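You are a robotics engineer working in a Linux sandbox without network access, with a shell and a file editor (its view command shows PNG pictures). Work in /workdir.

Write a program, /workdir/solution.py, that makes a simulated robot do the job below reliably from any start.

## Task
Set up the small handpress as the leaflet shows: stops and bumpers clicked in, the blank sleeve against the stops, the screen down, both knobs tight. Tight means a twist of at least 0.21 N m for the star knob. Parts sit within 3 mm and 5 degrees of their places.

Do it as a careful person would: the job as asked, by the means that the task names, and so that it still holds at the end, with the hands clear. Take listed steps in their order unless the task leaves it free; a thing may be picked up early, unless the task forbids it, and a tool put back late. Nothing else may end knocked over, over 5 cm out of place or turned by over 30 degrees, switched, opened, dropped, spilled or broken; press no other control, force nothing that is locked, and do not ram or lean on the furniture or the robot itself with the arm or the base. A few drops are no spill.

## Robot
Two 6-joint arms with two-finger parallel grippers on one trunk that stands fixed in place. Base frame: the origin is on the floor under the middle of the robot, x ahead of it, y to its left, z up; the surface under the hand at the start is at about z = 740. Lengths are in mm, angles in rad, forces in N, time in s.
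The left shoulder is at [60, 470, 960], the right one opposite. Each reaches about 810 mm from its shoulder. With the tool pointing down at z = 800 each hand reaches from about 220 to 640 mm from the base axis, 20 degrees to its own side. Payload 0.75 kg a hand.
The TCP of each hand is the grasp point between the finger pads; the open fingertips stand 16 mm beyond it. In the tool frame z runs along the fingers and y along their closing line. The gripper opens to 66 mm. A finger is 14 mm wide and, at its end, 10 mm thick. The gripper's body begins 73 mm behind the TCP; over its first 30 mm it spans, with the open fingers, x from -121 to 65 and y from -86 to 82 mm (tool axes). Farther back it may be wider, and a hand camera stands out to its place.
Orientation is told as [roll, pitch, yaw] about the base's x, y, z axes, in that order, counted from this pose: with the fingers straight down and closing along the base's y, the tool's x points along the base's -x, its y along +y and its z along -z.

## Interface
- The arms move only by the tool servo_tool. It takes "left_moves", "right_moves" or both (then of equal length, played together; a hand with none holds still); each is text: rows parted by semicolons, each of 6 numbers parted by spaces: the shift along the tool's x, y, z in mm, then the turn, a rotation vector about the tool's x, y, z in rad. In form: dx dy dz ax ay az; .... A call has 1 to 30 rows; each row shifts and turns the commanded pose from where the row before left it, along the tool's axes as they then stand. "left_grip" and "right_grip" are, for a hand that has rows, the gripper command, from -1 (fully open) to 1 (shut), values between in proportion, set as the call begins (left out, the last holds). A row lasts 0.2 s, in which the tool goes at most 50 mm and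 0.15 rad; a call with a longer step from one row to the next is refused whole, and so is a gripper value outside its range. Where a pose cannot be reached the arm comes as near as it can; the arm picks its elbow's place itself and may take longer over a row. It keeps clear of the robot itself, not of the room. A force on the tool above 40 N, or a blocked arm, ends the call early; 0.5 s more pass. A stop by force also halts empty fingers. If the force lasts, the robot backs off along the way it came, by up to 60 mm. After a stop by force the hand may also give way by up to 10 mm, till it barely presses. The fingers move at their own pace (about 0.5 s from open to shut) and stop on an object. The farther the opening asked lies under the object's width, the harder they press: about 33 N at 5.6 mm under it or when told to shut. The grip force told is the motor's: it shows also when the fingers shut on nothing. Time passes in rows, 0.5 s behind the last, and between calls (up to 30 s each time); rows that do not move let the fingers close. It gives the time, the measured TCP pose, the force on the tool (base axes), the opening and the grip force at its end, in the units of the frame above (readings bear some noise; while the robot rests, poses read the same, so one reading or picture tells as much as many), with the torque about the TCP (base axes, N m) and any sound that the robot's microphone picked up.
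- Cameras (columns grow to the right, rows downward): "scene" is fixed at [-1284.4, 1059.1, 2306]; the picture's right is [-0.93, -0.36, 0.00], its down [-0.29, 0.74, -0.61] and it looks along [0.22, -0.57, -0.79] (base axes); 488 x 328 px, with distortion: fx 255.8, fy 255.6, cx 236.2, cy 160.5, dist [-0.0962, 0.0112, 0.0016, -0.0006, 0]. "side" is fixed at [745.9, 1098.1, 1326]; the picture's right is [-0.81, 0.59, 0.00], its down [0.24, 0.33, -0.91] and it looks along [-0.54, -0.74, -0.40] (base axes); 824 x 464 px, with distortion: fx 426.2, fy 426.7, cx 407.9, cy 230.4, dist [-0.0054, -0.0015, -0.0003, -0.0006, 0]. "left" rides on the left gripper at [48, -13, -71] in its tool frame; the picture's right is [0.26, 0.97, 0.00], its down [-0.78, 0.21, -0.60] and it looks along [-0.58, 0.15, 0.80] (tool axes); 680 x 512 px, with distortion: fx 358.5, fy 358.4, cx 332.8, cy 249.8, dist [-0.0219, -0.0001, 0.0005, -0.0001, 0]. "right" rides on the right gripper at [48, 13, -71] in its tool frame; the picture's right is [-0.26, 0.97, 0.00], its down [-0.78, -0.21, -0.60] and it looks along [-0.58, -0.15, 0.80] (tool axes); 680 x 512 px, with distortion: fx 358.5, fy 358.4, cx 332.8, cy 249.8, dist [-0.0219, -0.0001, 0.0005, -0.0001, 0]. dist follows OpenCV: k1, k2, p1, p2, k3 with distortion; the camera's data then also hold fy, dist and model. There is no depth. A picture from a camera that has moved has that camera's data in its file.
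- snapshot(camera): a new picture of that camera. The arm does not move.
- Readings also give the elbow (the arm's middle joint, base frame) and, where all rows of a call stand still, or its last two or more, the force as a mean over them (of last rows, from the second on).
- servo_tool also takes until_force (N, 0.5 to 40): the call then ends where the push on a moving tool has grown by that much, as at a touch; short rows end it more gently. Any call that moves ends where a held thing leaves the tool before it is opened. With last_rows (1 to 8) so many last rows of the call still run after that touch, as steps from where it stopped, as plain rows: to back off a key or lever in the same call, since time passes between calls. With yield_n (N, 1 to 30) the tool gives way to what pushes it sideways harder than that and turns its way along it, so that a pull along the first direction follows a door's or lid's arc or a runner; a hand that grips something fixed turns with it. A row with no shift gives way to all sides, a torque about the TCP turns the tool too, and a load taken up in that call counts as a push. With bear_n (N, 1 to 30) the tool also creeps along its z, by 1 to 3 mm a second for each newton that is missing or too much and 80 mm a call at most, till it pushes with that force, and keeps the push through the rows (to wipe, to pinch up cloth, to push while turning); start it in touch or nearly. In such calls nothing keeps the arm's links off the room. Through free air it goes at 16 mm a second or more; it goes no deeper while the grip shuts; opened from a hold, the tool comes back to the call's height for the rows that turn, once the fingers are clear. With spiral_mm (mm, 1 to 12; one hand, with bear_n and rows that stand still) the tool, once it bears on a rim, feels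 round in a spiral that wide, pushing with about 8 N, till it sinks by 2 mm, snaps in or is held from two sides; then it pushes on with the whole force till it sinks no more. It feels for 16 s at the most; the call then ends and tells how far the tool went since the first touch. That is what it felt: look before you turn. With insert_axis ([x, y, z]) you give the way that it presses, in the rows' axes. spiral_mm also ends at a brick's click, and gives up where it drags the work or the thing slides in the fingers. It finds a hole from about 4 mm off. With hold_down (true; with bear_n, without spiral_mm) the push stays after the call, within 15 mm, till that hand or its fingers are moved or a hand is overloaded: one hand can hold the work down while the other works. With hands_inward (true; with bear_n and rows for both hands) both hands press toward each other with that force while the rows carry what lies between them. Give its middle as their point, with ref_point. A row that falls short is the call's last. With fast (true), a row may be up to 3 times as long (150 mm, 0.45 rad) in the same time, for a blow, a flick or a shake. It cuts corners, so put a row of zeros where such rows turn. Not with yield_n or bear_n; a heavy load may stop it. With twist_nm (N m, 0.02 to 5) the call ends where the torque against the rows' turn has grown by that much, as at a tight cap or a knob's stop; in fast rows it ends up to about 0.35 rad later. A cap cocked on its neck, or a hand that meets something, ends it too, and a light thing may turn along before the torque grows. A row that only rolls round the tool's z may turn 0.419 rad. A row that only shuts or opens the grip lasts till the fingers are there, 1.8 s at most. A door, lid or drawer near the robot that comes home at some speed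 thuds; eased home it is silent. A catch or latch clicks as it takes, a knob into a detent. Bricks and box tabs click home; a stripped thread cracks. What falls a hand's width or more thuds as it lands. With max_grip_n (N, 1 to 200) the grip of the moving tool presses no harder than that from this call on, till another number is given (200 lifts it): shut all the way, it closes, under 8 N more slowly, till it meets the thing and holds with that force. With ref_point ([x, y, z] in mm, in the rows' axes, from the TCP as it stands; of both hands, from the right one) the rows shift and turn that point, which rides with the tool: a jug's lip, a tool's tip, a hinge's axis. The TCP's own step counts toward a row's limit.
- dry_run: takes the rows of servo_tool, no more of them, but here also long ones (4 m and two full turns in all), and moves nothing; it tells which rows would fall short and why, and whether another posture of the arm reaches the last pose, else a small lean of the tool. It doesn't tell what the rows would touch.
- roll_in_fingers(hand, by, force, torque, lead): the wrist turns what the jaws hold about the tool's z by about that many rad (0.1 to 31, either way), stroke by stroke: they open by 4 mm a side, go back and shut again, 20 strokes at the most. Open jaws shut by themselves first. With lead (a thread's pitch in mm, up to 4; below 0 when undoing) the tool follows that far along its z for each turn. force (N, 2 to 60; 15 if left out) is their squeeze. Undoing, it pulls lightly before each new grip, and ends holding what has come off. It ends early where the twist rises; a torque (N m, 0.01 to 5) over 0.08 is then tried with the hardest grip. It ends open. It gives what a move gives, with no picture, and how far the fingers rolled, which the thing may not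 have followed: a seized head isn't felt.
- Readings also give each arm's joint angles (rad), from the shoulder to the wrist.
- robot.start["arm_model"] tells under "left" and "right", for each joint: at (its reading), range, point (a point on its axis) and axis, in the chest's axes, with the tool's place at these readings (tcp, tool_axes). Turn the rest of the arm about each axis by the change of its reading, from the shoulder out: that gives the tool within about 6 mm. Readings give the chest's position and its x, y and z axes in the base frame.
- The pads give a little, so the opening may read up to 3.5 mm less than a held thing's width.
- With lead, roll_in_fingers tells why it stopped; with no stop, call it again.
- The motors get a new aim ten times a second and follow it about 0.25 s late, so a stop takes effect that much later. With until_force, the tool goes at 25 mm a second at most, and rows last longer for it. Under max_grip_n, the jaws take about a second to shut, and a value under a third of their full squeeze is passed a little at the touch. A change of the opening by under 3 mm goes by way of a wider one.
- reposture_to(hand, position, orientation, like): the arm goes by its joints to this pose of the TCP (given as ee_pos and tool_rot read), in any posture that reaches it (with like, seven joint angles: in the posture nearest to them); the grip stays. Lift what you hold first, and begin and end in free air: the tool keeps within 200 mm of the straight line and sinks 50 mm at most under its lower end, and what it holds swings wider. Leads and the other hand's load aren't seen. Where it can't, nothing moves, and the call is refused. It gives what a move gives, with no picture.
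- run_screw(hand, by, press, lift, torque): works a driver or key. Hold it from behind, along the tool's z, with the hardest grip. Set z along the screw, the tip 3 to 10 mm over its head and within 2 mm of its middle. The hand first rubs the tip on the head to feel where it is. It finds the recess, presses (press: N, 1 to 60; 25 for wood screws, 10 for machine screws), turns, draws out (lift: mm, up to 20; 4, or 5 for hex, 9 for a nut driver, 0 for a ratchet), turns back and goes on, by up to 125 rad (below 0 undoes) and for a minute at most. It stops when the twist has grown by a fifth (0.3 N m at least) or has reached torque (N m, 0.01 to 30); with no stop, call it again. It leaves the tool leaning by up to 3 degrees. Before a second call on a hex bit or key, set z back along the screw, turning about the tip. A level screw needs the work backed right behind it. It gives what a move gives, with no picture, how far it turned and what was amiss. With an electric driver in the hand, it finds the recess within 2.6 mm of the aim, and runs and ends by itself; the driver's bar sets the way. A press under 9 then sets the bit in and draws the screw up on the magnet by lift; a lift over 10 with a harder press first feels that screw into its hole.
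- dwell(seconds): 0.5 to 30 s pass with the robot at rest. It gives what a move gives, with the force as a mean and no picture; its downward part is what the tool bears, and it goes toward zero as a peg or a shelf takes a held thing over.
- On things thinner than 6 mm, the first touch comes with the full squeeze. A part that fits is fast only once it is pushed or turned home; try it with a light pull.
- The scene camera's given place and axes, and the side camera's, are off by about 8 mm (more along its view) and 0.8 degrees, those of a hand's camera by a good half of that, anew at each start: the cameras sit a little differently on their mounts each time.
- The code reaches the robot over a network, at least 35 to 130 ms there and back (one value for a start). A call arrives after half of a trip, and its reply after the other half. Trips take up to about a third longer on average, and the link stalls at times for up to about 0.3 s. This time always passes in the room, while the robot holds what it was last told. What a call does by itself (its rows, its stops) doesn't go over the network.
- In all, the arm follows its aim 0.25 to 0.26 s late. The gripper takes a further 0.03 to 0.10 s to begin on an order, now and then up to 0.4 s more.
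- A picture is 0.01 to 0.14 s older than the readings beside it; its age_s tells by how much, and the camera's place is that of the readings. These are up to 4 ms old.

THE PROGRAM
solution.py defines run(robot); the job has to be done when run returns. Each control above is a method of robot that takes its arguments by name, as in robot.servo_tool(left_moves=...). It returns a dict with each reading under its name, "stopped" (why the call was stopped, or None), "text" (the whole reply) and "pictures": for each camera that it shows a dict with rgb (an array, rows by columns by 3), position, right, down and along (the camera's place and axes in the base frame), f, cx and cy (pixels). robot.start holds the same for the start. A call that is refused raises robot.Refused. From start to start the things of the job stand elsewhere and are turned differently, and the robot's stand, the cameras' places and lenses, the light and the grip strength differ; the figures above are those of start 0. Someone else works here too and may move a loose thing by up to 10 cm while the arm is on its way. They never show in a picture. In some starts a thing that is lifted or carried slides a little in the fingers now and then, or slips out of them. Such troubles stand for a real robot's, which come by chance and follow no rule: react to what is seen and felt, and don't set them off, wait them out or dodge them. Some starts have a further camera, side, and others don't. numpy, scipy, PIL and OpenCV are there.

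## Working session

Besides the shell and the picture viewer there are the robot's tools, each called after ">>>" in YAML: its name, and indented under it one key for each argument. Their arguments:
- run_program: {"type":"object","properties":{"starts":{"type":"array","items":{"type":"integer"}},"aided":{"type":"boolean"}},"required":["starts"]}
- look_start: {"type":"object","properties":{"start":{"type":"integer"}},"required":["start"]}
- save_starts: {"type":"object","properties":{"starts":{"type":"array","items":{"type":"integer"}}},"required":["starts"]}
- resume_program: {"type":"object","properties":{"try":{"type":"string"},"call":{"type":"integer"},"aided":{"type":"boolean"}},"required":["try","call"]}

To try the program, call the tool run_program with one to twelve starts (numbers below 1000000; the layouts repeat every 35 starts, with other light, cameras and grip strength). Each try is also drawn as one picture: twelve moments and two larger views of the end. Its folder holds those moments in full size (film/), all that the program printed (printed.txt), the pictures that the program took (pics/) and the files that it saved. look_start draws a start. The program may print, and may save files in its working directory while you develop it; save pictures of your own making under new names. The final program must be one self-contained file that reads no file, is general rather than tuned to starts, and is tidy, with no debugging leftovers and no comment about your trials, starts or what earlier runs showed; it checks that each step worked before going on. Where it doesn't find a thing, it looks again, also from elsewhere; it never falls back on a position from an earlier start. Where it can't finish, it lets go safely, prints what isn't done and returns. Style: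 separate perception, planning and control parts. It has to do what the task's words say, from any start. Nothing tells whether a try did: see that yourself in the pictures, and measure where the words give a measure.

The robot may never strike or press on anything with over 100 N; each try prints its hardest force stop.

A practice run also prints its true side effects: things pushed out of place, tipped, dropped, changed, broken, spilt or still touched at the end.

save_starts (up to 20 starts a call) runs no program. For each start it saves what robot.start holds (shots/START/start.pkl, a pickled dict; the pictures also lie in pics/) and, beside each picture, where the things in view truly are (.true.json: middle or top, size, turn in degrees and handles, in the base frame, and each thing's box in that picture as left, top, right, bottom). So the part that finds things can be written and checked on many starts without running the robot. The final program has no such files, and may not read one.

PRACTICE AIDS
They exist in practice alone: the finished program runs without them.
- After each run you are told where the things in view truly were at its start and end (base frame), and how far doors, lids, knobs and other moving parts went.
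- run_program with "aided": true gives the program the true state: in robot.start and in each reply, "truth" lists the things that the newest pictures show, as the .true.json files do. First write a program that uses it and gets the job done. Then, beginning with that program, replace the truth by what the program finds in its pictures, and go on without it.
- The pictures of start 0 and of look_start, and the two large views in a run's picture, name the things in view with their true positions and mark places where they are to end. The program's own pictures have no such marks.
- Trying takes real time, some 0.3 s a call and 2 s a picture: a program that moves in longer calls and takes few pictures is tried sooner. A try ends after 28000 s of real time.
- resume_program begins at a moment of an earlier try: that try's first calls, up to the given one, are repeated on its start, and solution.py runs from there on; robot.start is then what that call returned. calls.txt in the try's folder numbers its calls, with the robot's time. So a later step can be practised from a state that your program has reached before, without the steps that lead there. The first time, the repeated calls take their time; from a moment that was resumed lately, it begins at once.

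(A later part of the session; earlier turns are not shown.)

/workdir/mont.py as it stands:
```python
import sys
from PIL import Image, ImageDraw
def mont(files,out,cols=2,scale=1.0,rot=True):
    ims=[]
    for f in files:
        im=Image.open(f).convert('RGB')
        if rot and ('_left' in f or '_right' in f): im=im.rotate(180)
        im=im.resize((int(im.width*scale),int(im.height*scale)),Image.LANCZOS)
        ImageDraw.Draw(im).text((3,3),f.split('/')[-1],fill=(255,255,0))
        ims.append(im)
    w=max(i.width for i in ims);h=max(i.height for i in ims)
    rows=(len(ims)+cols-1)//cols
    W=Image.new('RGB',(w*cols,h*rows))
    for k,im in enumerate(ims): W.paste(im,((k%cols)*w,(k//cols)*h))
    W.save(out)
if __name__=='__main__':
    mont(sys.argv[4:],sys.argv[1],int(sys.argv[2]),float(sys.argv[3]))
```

```bash
cd /workdir && tail -5 runs/046_start7/trace.txt | cut -c1-160,260-420; echo; tail -8 runs/046_start12/trace.txt | cut -c1-160,260-520; echo; sed -n 21,30p runs/046_start16/trace.txt | cut -c1-160; ls runs/046_start12/o* ; python3 mont.py v/a.png 2 0.7 runs/046_start16/o001_bed.jpg $(ls runs/046_start12/o* | tail -1) $(ls runs/046_start7/o* | tail -1) $(ls runs/046_start1/o*screen* | tail -1)
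```

```text
91 r  3 q  1.16  0.28  2.33 -0.83  0.60  2.06 | dq    0.6    1.1   -0.5    2.1    0.9   -0.9 | lag  -17.4   56.9    2.7  -67.9  -58.3   63.4 | sag   -3.9  -13.1
92 r  1 q  1.14  0.29  2.34 -0.82  0.58  2.04 | dq  -14.8    4.0    0.4    7.8  -20.1  -15.5 | lag  -13.9   61.9   -7.8  -64.6  -52.0   66.4 | sag   -9.1   -1.0
93 r  1 q  1.14  0.29  2.34 -0.81  0.57  2.04 | dq   -2.5    1.5   -0.1    8.3   -0.9   -9.6 | lag  -16.1   59.9   -7.3  -68.7  -56.5   68.0 | sag  -10.1   -1.0
94 r  5 q  1.15  0.29  2.34 -0.84  0.57  2.07 | dq    4.4    3.3    0.7  -23.8   -4.0   36.5 | lag   -8.3   95.5  -17.7 -114.0  -65.3  119.2 | sag  -11.4   -1.0 reach, approached as far as the arm can: row 4 (row 4: the arm would meet the robot's body; short by 3.0 mm and 0.0 rad)"]
95 r  3 q  1.15  0.29  2.34 -0.84  0.57  2.07 | dq    0.2    0.5   -0.3   -0.3   -0.1    0.5 | lag   -8.5   94.9  -17.4 -113.7  -65.3  118.7 | sag  -11.4   -1.0

55 r  4 q  0.94  1.05  0.82 -0.65  0.88  1.16 | dq  -65.0  194.4 -296.0   80.2   44.3 -141.2 | lag    0.0    1.6  -39.0    0.6   12.1   -5.7 | sag   -2.4  -11.2
57 r  1 q  0.94  1.08  0.80 -0.66  0.87  1.17 | dq    0.4   28.2  -15.2   -6.5   -5.4   13.1 | lag    1.2   -0.5  -31.2   -6.2   -0.8   -0.2 | sag   -1.5  -11.2
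58 r  2 q  0.94  1.10  0.81 -0.68  0.86  1.19 | dq    0.6   20.8    6.1  -19.2  -17.2   27.1 | lag    0.7   -4.3  -15.7    1.5    1.3  -11.4 | sag   -1.5  -11.8
59 r  1 q  0.94  1.10  0.80 -0.67  0.86  1.18 | dq   -0.2   -0.8  -10.7   11.9    4.1  -18.8 | lag   -1.3  -31.2  -13.6    1.5   -6.7   -1.5 | sag   -1.5  -13.2
60 r  3 q  0.94  1.10  0.79 -0.67  0.86  1.18 | dq   -2.9   -0.3   -9.5   -4.6    1.9    1.6 | lag    3.8  -13.0  -14.9   -1.8    2.1   -1.0 | sag   -1.5  -13.2
61 r  1 q  0.94  1.10  0.79 -0.67  0.87  1.18 | dq    1.7    0.7   -1.6    1.1    4.1    0.2 | lag    2.3  -14.0   -3.5   -0.5   -0.1   -1.4 | sag   -1.5  -13.2
62 r  1 q  0.94  1.10  0.79 -0.67  0.87  1.18 | dq    0.7    0.4   -0.7   -0.8    1.5    2.5 | lag    1.7  -14.4   -2.8    0.3   -1.6   -3.8 | sag   -1.5  -13.2
63 r  5 q  0.94  1.08  0.77 -0.64  0.91  1.14 | dq    1.1  -23.5  -21.5   28.2   43.3  -43.0 | lag   -2.1  -51.5  -12.8    1.0    6.8   -5.0 | sag   -1.5  -13.2(right hand): the held thing left the tool; the commanded pose is now the measured one']

33 l  3 q -0.00 -0.25  2.05 -0.01  1.35  0.00 | dq -356.7 -149.6  104.5  286.6  -11.7 -201.0 | lag   -4.8  -19.0    4.1    8.3   -2.2   -4.5 | sag   -2.9  -12.2
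34 r 12 q  0.88  0.93  0.99 -0.08  1.01 -0.03 | dq  526.6 1039.6 -956.9  216.5 -334.9 -224.6 | lag   -3.0   -1.2  -11.6    5.6    2.6   -0.2 | sag   -2.3  -14.7
35 r  3 q  0.87  0.93  0.99 -0.08  1.02 -0.02 | dq   -1.5    4.6   -6.6    0.1    4.7    8.0 | lag   -1.1  -18.8  -17.2    0.5    4.2    2.2 | sag   -2.6  -14.2
36 r  3 q  0.87  0.93  0.99 -0.07  1.02 -0.02 | dq   -2.1   -0.6    1.0    8.5   -1.0   -4.6 | lag   -0.5  -31.1   -9.5   -0.4    2.3   -2.0 | sag   -2.6  -14.2
37 r  3 q  0.87  0.93  0.98 -0.07  1.03 -0.03 | dq   -1.0    0.9  -10.6    4.7   10.4   -6.1 | lag   -1.6  -15.1  -16.6    0.0    3.5   -1.0 | sag   -2.6  -14.2
38 r  2 q  0.87  0.95  0.98 -0.08  1.01 -0.02 | dq    0.5   19.8    7.5  -10.9  -21.9   12.5 | lag    0.5    6.6    4.5   -2.0  -26.1   -1.5 | sag   -2.6  -14.2
39 r  2 q  0.87  0.94  1.01 -0.08  0.98 -0.01 | dq   -0.5  -13.0   26.9    1.3  -26.1    2.6 | lag   27.0  -19.6   13.0   16.1   -1.9    9.4 | sag   -2.6  -11.6
40 r  2 q  0.87  0.94  1.01 -0.07  0.98 -0.01 | dq   -2.1   -2.3    4.5    7.2   -3.6    1.0 | lag   39.3  -17.4   11.6   19.6    5.1    9.1 | sag   -2.6  -11.6
41 r  2 q  0.87  0.94  1.02 -0.05  0.99 -0.01 | dq    1.4   -1.0    1.1   16.0    9.4    3.6 | lag   52.6  -15.6   13.1   19.9    2.0    6.1 | sag   -2.6  -11.6
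42 r  2 q  0.89  0.93  1.04 -0.04  0.98 -0.00 | dq   15.6  -10.8   19.6   13.3   -2.9    5.1 | lag   49.6  -15.2   16.6   12.6   -2.0    7.8 | sag   -2.6  -11.6
runs/046_start12/o001_platen.jpg
runs/046_start12/o002_platen.jpg
runs/046_start12/o003_bed.jpg
runs/046_start12/o004_platen.jpg
runs/046_start12/o005_platen.jpg
```

View /workdir/v/a.png

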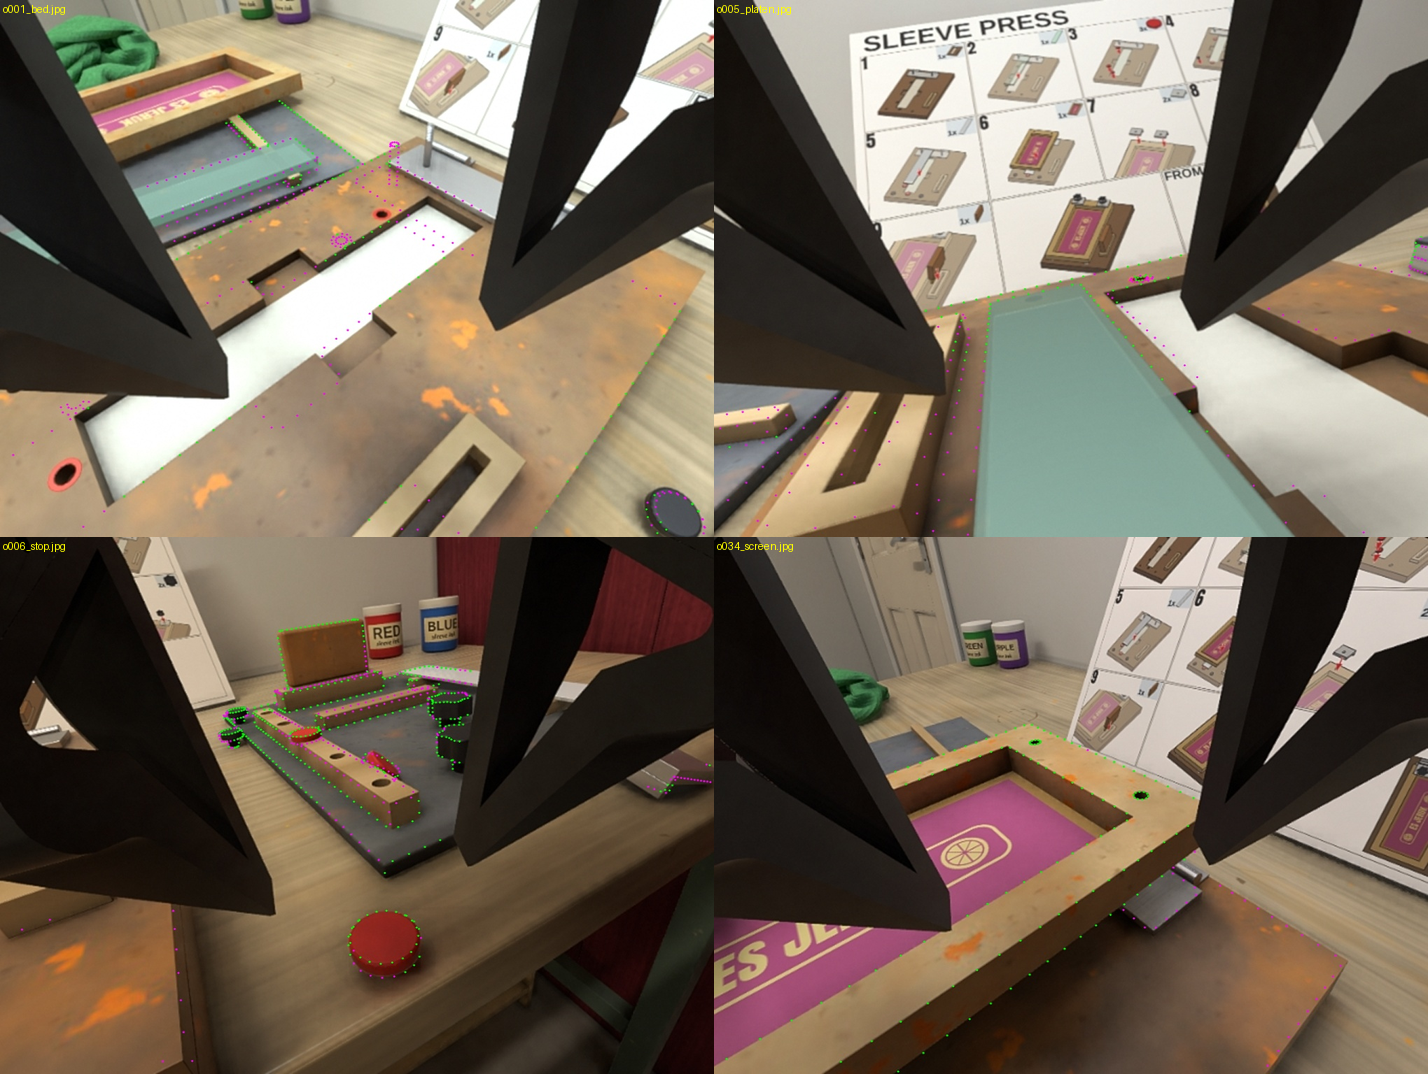

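```bash
cd /workdir; ls; wc -l src/*; cat build.sh
```

```text
build.sh
crop.py
exp
lg.sh
mont.py
pall.sh
pics
runs
shots
solution.py
src
start0
tr.sh
v
    28 src/00_head.py
   163 src/10_geometry.py
    87 src/20_shapes.py
    21 src/21_hand.py
   138 src/22_parts.py
   165 src/30_view.py
   172 src/31_calib.py
    83 src/35_scene.py
   409 src/40_planning.py
   213 src/50_control.py
   187 src/52_moves.py
   132 src/54_hands.py
   239 src/56_fitting.py
   101 src/60_job.py
  2138 total
#!/bin/bash
cd /workdir
if [ -z "$1" ]; then cat src/*.py > solution.py; else cat src/*.py exp/harness.py exp/lab.py > solution.py; echo "CK=$(python3 -c "import sys;print(repr(sys.argv[1:]))" "${@:2}")" >> solution.py; cat $1 >> solution.py; fi
python3 -m py_compile solution.py && rm -rf __pycache__
```

```bash
cd /workdir; cat src/00_head.py src/10_geometry.py src/20_shapes.py src/21_hand.py src/22_parts.py
```

```text
"""Set up the sleeve handpress in the order of its leaflet.

Parts of this file: geometry and kinematics, models of the things, perception,
planning, control, and the steps of the job. Lengths are in mm, angles in rad,
and poses are 4 x 4 matrices in the base frame unless a name says otherwise.
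"""
import copy
import functools
import itertools

import cv2
import numpy as np
from scipy import sparse
from scipy.sparse.linalg import spsolve
from scipy.spatial import ConvexHull, cKDTree
from scipy.spatial.transform import Rotation

cv2.setNumThreads(1)

HANDS = ("left", "right")
DEG = np.pi / 180
X, Y, Z = np.eye(3)


class Failure(Exception):
    """A step did not work out."""


# ----------------------------------------------------------------------------
# Geometry
# ----------------------------------------------------------------------------

def unit(v):
    v = np.asarray(v, float)
    return v / np.maximum(np.linalg.norm(v, axis=-1, keepdims=True), 1e-12)


def wrap(angle):
    return (angle + np.pi) % (2 * np.pi) - np.pi


def rot(vector):
    return cv2.Rodrigues(np.asarray(vector, float))[0]


def rotvec(R):
    return Rotation.from_matrix(R[:3, :3]).as_rotvec()


def pose(p=(0, 0, 0), R=None):
    T = np.eye(4)
    T[:3, 3] = p
    if R is not None:
        T[:3, :3] = R
    return T


def level(x, y, z, yaw=0.0):
    return pose((x, y, z), rot(Z * yaw))


def inverse(T):
    return pose(-T[:3, :3].T @ T[:3, 3], T[:3, :3].T)


def carry(T, points):
    return np.asarray(points, float) @ T[:3, :3].T + T[:3, 3]


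def shifted(T, shift):
    return pose(T[:3, 3] + shift, T[:3, :3])


def turned(T, vector, point):
    """T turned by a rotation vector about a point."""
    R = rot(vector)
    return pose(point + R @ (T[:3, 3] - point), R @ T[:3, :3])


def nudged(T, twist):
    """T shifted by twist[:3] and turned about its own origin by twist[3:]."""
    return pose(T[:3, 3] + twist[:3], rot(twist[3:]) @ T[:3, :3])


def twist_between(A, B):
    return np.r_[B[:3, 3] - A[:3, 3], rotvec(B[:3, :3] @ A[:3, :3].T)]


def yaw_of(T):
    return np.arctan2(T[1, 0] - T[0, 1], T[0, 0] + T[1, 1])


def tilt_of(T):
    return np.arccos(np.clip(T[2, 2], -1, 1))


def gap(A, B):
    return np.linalg.norm(A[:3, 3] - B[:3, 3])


class Convex:
    """A convex solid: the points with normals @ point <= limits."""

    def __init__(self, corners):
        hull = ConvexHull(corners)
        planes = np.unique(np.round(hull.equations, 5), axis=0)
        self.normals, self.limits = planes[:, :3], -planes[:, 3]
        self.corners = hull.points[hull.vertices]

    def distance(self, points):
        """Height of points over the nearest face; below zero inside."""
        return (points @ self.normals.T - self.limits).max(-1)

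    def hides(self, points, eye, grow=-0.2):
        """Which points does the solid cover, seen from the eye?"""
        start = self.normals @ eye - self.limits - grow
        slope = (points - eye) @ self.normals.T
        cross = -start / np.where(np.abs(slope) < 1e-9, 1e-9, slope)
        enter = np.where(slope <= -1e-9, cross, 0).max(1)
        leave = np.where(slope > -1e-9, cross, 1).min(1)
        return enter < leave


# ----------------------------------------------------------------------------
# Kinematics
# ----------------------------------------------------------------------------

class Chain:
    """A six-joint arm whose last three axes meet in the wrist."""

    JOINTS = [0, 1, 3, 4, 5, 6]

    def __init__(self, model, chest):
        T = np.eye(4)
        axes, points = [], []
        for j in self.JOINTS:
            axis, point = np.array(model["axis"][j]), np.array(model["point"][j])
            axes.append(T[:3, :3] @ axis)
            points.append(carry(T, point))
            T = T @ turned(np.eye(4), -unit(axis) * model["at"][j], point)
        self.sign = np.sign(axes[0][2])
        self.shoulder = points[1] + chest
        self.upper = (points[2] - points[1]) * [1, 0, 1]
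        self.forearm = np.linalg.norm(points[4] - points[2])
        self.hand = np.linalg.norm(carry(T, model["tcp"]) - points[4])
        self.low, self.high = np.array(model["range"])[self.JOINTS].T

    def joints(self, q):
        """Axes and points of the joints, and the tool's pose."""
        R, point, axes, points = np.eye(3), self.shoulder, [], []
        links = (0 * Z, self.upper, self.forearm * Z, 0 * Z, 0 * Z, self.hand * Z)
        for angle, axis, link in zip(q, (self.sign * Z, Y, Y, self.sign * Z, Y, self.sign * Z), links):
            axes.append(R @ axis)
            points.append(point)
            R = R @ rot(axis * angle)
            point = point + R @ link
        return np.array(axes), np.array(points), pose(point, R)

    def forward(self, q):
        return self.joints(q)[2]

    def jacobian(self, q, point):
        """Shift of a point that rides with the tool, and its turn, per joint."""
        axes, points, _ = self.joints(q)
        return np.c_[np.cross(axes, point - points), axes].T

    def solve(self, T):
        """Joint angles with the elbow up and the wrist bent down, for one pose or many; NaN out of reach."""
        x, y, z = np.moveaxis(T[..., :3, 3] - self.hand * T[..., :3, 2] - self.shoulder, -1, 0)
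        upper, kink = np.linalg.norm(self.upper), np.arctan2(self.upper[0], self.upper[2])
        cosine = (x * x + y * y + z * z - upper ** 2 - self.forearm ** 2) / (2 * upper * self.forearm)
        bend, waist = np.arccos(np.where(np.abs(cosine) <= 1, cosine, np.nan)), np.arctan2(y, x)
        lift = (np.arctan2(np.hypot(x, y), z) - kink
                - np.arctan2(self.forearm * np.sin(bend), upper + self.forearm * cosine))
        side = np.stack([-np.sin(waist), np.cos(waist), 0 * waist], -1)
        slope = (lift + bend + kink)[..., None]
        along = np.cross(side, Z) * np.sin(slope) + Z * np.cos(slope)
        M = np.stack([np.cross(side, along), side, along], -2) @ T[..., :3, :3]
        return np.stack([self.sign * waist, lift, bend + kink, self.sign * np.arctan2(M[..., 1, 2], M[..., 0, 2]),
                         np.arccos(np.clip(M[..., 2, 2], -1, 1)),
                         self.sign * np.arctan2(M[..., 2, 1], -M[..., 2, 0])], -1)


DOWN = np.diag([-1.0, 1.0, -1.0])


def tool_axes(heading, tilt=0.0, roll=0.0):
    """Fingers down, then tilted toward the heading, then rolled about themselves."""
    return rot(Z * heading) @ rot(-Y * tilt) @ DOWN @ rot(Z * roll)


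# ----------------------------------------------------------------------------
# Models of the things
# ----------------------------------------------------------------------------

def rectangle(x0, x1, y0, y1):
    return np.array([[x0, y0], [x1, y0], [x1, y1], [x0, y1]], float)


def circle(radius, centre=(0, 0), count=20):
    angles = np.arange(count) * 2 * np.pi / count
    return np.c_[np.cos(angles), np.sin(angles)] * np.reshape(radius, (-1, 1)) + centre


def raised(outline, z):
    return np.c_[outline, np.full(len(outline), float(z))]


class Shape:
    """Convex solids, and points on the edges that a camera can see on them."""

    def __init__(self, step):
        self.step = step
        self.solids = []
        self.edges = np.zeros((0, 4, 3))    # point, tangent, normals of the two faces
        self.sharp = np.zeros(0, bool)      # the others show only as a silhouette

    def edge(self, a, b, first, second, sharp=True, count=None):
        count = count or max(1, int(round(np.linalg.norm(b - a) / self.step)))
        rows = [[a + (b - a) * (i + 0.5) / count, unit(b - a), first, second] for i in range(count)]
        self.edges = np.concatenate([self.edges, rows])
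        self.sharp = np.r_[self.sharp, [sharp] * count]
        return self

    def mark(self, outline, z, facing=Z):
        """An outline that lies in a face, such as the rim of a hole."""
        points = raised(outline, z)
        for a, b in zip(points, np.roll(points, -1, 0)):
            self.edge(a, b, facing, facing)
        return self

    def solid(self, outline, z0, z1):
        self.solids.append(Convex(np.r_[raised(outline, z0), raised(outline, z1)]))
        return self

    def prism(self, outline, z0, z1, foot=True, core=None):
        """An upright prism; core is the convex part of an outline that is not convex."""
        low, high = raised(outline, z0), raised(outline, z1)
        sides = unit(np.cross(np.roll(low, -1, 0) - low, Z))
        for i, side in enumerate(sides):
            j = (i + 1) % len(sides)
            self.edge(high[i], high[j], Z, side)
            if foot:
                self.edge(low[i], low[j], -Z, side)
            self.edge(low[j], high[j], side, sides[j], sharp=side @ sides[j] < 0.5)
        return self.solid(outline if core is None else core, z0, z1)

    def lathe(self, profile, sharp, count=20, stretch=(0, 0)):
        """A convex turned part, given by radii and heights from below; sharp lists the rings that stand out.

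        Its quarters may be pulled apart by twice the stretch, to make a rounded block.
        """
        spokes = circle(1, count=count) @ rot(Z * np.pi / count)[:2, :2]
        rings = [raised(radius * spokes + np.sign(spokes) * stretch, z) for radius, z in profile]
        faces = [unit(np.cross(np.roll(low, -1, 0) - low, high - low)) for low, high in zip(rings, rings[1:])]
        faces = [np.tile(-Z, (count, 1)), *faces, np.tile(Z, (count, 1))]
        for k, ring in enumerate(rings):
            for i in range(count):
                j = (i + 1) % count
                self.edge(ring[i], ring[j], faces[k][i], faces[k + 1][i], sharp=k in sharp)
                if k and profile[k][1] - profile[k - 1][1] > 2:
                    self.edge(rings[k - 1][j], ring[j], faces[k][i], faces[k][j], sharp=False)
        self.solids.append(Convex(np.concatenate(rings)))
        return self

    def corners(self):
        return np.concatenate([solid.corners for solid in self.solids])

    def distance(self, points):
        return np.min([solid.distance(points) for solid in self.solids], 0)

    def facing(self, eye):
        """Which edge points are turned toward an eye, given in the shape's frame."""
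        sight = unit(eye - self.edges[:, 0])
        first, second = (self.edges[:, 2] * sight).sum(1), (self.edges[:, 3] * sight).sum(1)
        return np.where(self.sharp, np.maximum(first, second) > 0.12, first * second < 0)


# A finger, with y counted outward from its pad.
FINGER = [
    Convex([[-2.4, 0, 16.6], [7.7, 0, 17.6], [-2.4, 2, 16.6], [7.7, 2, 17.6], [-14, 2.5, -15], [17, 1.5, -15],
            [-11, 14, -15], [14, 16, -15]]),
    Convex([[-14, 2.5, -15], [17, 1.5, -15], [-11, 14, -15], [14, 16, -15], [-30, 6, -60], [30, 1, -50],
            [-26, 34, -60], [26, 32, -45], [26, 1, -39]]),
    Convex([[26, 1, -39], [26, 42, -39], [28, 1, -50], [28, 56, -50], [34, 4, -62], [34, 56, -62], [34, 4, -75],
            [34, 56, -75], [-30, 6, -60], [-30, 6, -75], [-26, 56, -60], [-26, 56, -75], [14, 42, -39]]),
]
# The body of the right hand; that of the left one is its mirror image.
BODY = [Convex(list(itertools.product(*spans))) for spans in (
    ((-36, 36), (-86, 86), (-103, -73)),        # the rail of the fingers
    ((-121, -36), (-25, 25), (-115, -73)),      # the bracket
    ((36, 65), (-2, 28), (-105, -68)),          # the camera
    ((-42, 42), (-40, 40), (-225, -103)))]      # the wrist
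# Corners of the line that a finger's silhouette follows in its own camera.
FINGER_LINE = np.array([[-20.13, 4.94, -33.4], [-2.27, -0.02, 16.62], [7.69, 0.36, 18.1], [12.19, 11.91, -5.9]])
FINGERTIP = np.array([2.7, 0.0, 16.5])
FULL_OPENING = 66.0


TABLE, BOARD_TOP, BED_TOP = 740.0, 748.0, 770.0

# Places on the bed, whose frame lies in the middle of its top with x toward the hinge.
RECESS = (-10.0, 25.0)
STOP_HOLES = [(75.0, 58.5), (-95.0, 58.5), (-146.6, 25.0)]
BUMPER_HOLES = [(-154.0, 89.0), (-154.0, -39.0)]
STUDS = [(139.0, 73.0), (139.0, -23.0)]
SLOT = (-60.0, -90.0)
NOTCH = (-10.0, -10.5)
SCREEN_SEAT = level(-5, 25, 6)
HINGE_TOP, STUD_TOP, STEM = 6.0, 41.0, 8.0


def bed_shape():
    shape = Shape(8).prism(rectangle(-180, 180, -120, 120), -30, 0, foot=False)
    shape.solids.clear()
    shape.solid(rectangle(-180, 180, -120, 120), -30, -9)
    for block in ((-180, -136.5, -120, 120), (116.5, 180, -120, 120), (-137, -30, 50.5, 120), (10, 117, 50.5, 120),
                  (-137, -30, -120, -0.5), (10, 117, -120, -0.5), (-31, 11, 71, 120), (-31, 11, -120, -21)):
        shape.solid(rectangle(*block), -10, 0)
    half = np.array([[-126.5, 25.5], [-20, 25.5], [-20, 46], [20, 46], [20, 25.5], [126.5, 25.5]])
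    shape.mark(np.r_[half, -half] + RECESS, 0)
    for hole in STOP_HOLES:
        shape.mark(circle(4, hole, 12), 0).mark(circle(7, hole, 12), 0)
    for hole in BUMPER_HOLES:
        shape.mark(circle(5, hole, 12), 0)
    shape.prism(rectangle(-118, -2, -104, -76), 0, 12).mark(rectangle(-108, -12, -94, -86), 12)
    shape.mark(rectangle(122, 163, -50, 100), HINGE_TOP).solid(rectangle(122, 163, -50, 100), 0, HINGE_TOP)
    shape.solid(rectangle(163, 178, -50, 100), 0, 13)
    shape.step = 4
    for stud in STUDS:
        shape.prism(circle(3, stud, 12), HINGE_TOP, STUD_TOP, foot=False)
    return shape


def tray_shape():
    shape = Shape(8).prism(rectangle(-170, 170, -128, 128), -8, 0, foot=False)
    shape.prism(rectangle(-150, 90, 96, 112), 0, 12.5).prism(rectangle(18, 38, -50, 70), 0, 10)
    shape.prism(rectangle(111, 139, -46, 74), 0, 19)
    for x in (-85, 85):
        shape.prism(rectangle(x - 6, x + 6, -128, -66), 0, 10)
    return shape


def board_shape():
    shape = Shape(8).prism(rectangle(-170, 170, -130, 130), -8, 0, foot=False)
    for x in (-100, 100):
        shape.prism(rectangle(x - 6, x + 6, -120, 120), 0, 10)
    return shape


def screen_shape():
    shape = Shape(8).prism(rectangle(-160, 160, -80, 80), 0, 20).mark(rectangle(-138, 128, -58, 58), 20)
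    shape.solids.clear()
    for bar in ((-160, -138, -80, 80), (128, 160, -80, 80), (-139, 129, 58, 80), (-139, 129, -80, -58)):
        shape.solid(rectangle(*bar), 0, 20)
    shape.solid(rectangle(-139, 129, -59, 59), 0, 1)
    return shape.mark(circle(3.8, (144, 48), 10), 20).mark(circle(3.8, (144, -48), 10), 20)


def peg_shape(head, height, stem):
    shape = Shape(3).lathe([(head, 0), (head, height - 0.8), (head - 0.7, height)], (0, 2))
    return shape.lathe([(stem - 0.8, -STEM), (stem, 0.8 - STEM), (stem, 0)], (0, 2), 12)


def knob_shape():
    star = circle(14.6 + 1.74 * np.cos(np.arange(36) * np.pi / 3), count=36)
    return Shape(3).prism(star, 11, 23, core=circle(14.6, count=12)).prism(circle(7.5, count=12), 0, 11)


def jaw_shape():
    shape = Shape(3).prism(rectangle(-15, 21.3, -21, 21), 0, 8).prism(rectangle(17.6, 21.3, -21, 21), -8, 0)
    return shape.mark(circle(3.4, count=12), 8)


def squeegee_shape():
    handle = [(3.6, 18), (3.6, 70), (3.1, 71.8), (1.8, 73.1), (0.3, 73.6)]
    return Shape(5).lathe(handle, (0,), 12, (42.1, 5.5)).prism(rectangle(-47, 47, -3, 3), 0, 18)


class Kind:
    """A sort of thing, with its shape.

    Fold is how many turns about its z leave it the same (0: any), drop how far over its seat it may
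    be let go, and squeeze the hardest grip that it gets.
    """

    def __init__(self, name, shape, fold=1, drop=0.0, squeeze=200):
        self.name, self.shape, self.fold, self.drop, self.squeeze = name, shape, fold, drop, squeeze

    def twins(self, T, count=24):
        """The poses that cannot be told from T."""
        count = self.fold or count
        if not self.fold and abs(T[2, 2]) < 0.98:
            T = T @ level(0, 0, 0, np.arctan2(T[2, 1], T[2, 0]))
        return [T @ level(0, 0, 0, 2 * np.pi * k / count) for k in range(count)]


BED = Kind("bed", bed_shape())
TRAY = Kind("tray", tray_shape())
BOARD = Kind("board", board_shape(), fold=2)
PLATEN = Kind("platen", Shape(8).prism(rectangle(-126, 126, -25, 25), 0, 9), fold=2, drop=1)
STOP = Kind("stop", peg_shape(11, 5, 3.9), fold=0, drop=4)
BUMPER = Kind("bumper", peg_shape(10, 6, 4.8), fold=0, drop=4)
SLEEVE = Kind("sleeve", Shape(8).prism(rectangle(-125, 125, -22, 22), 0, 3, foot=False), fold=2, drop=5, squeeze=12)
SCREEN = Kind("screen", screen_shape())
JAW = Kind("jaw", jaw_shape(), drop=3)
KNOB = Kind("knob", knob_shape(), fold=0)
SQUEEGEE = Kind("squeegee", squeegee_shape(), fold=2)
JAW_ON_STUD = jaw_shape().prism(circle(3, count=16), 8, 15, foot=False)

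# The leaflet's steps in their order: each part, and its seat in the bed's frame.
LEAFLET = [(PLATEN, level(*RECESS, -9)),
           *[(STOP, level(*hole, 0)) for hole in STOP_HOLES],
           *[(BUMPER, level(*hole, 0)) for hole in BUMPER_HOLES],
           (SLEEVE, level(-10.6, 25.5, 0)),
           (SCREEN, SCREEN_SEAT),
           *[(JAW, level(*stud, 26)) for stud in STUDS],
           *[(KNOB, level(*stud, 34)) for stud in STUDS],
           (SQUEEGEE, level(*SLOT, -6))]


class Thing:
    """One thing on the table or in a hand."""

    def __init__(self, kind, T):
        self.kind, self.pose = kind, T
        self.seat = None    # its pose in the bed's frame, once it is fitted

    @property
    def shape(self):
        return self.kind.shape

    @property
    def place(self):
        return self.pose[:3, 3]
```

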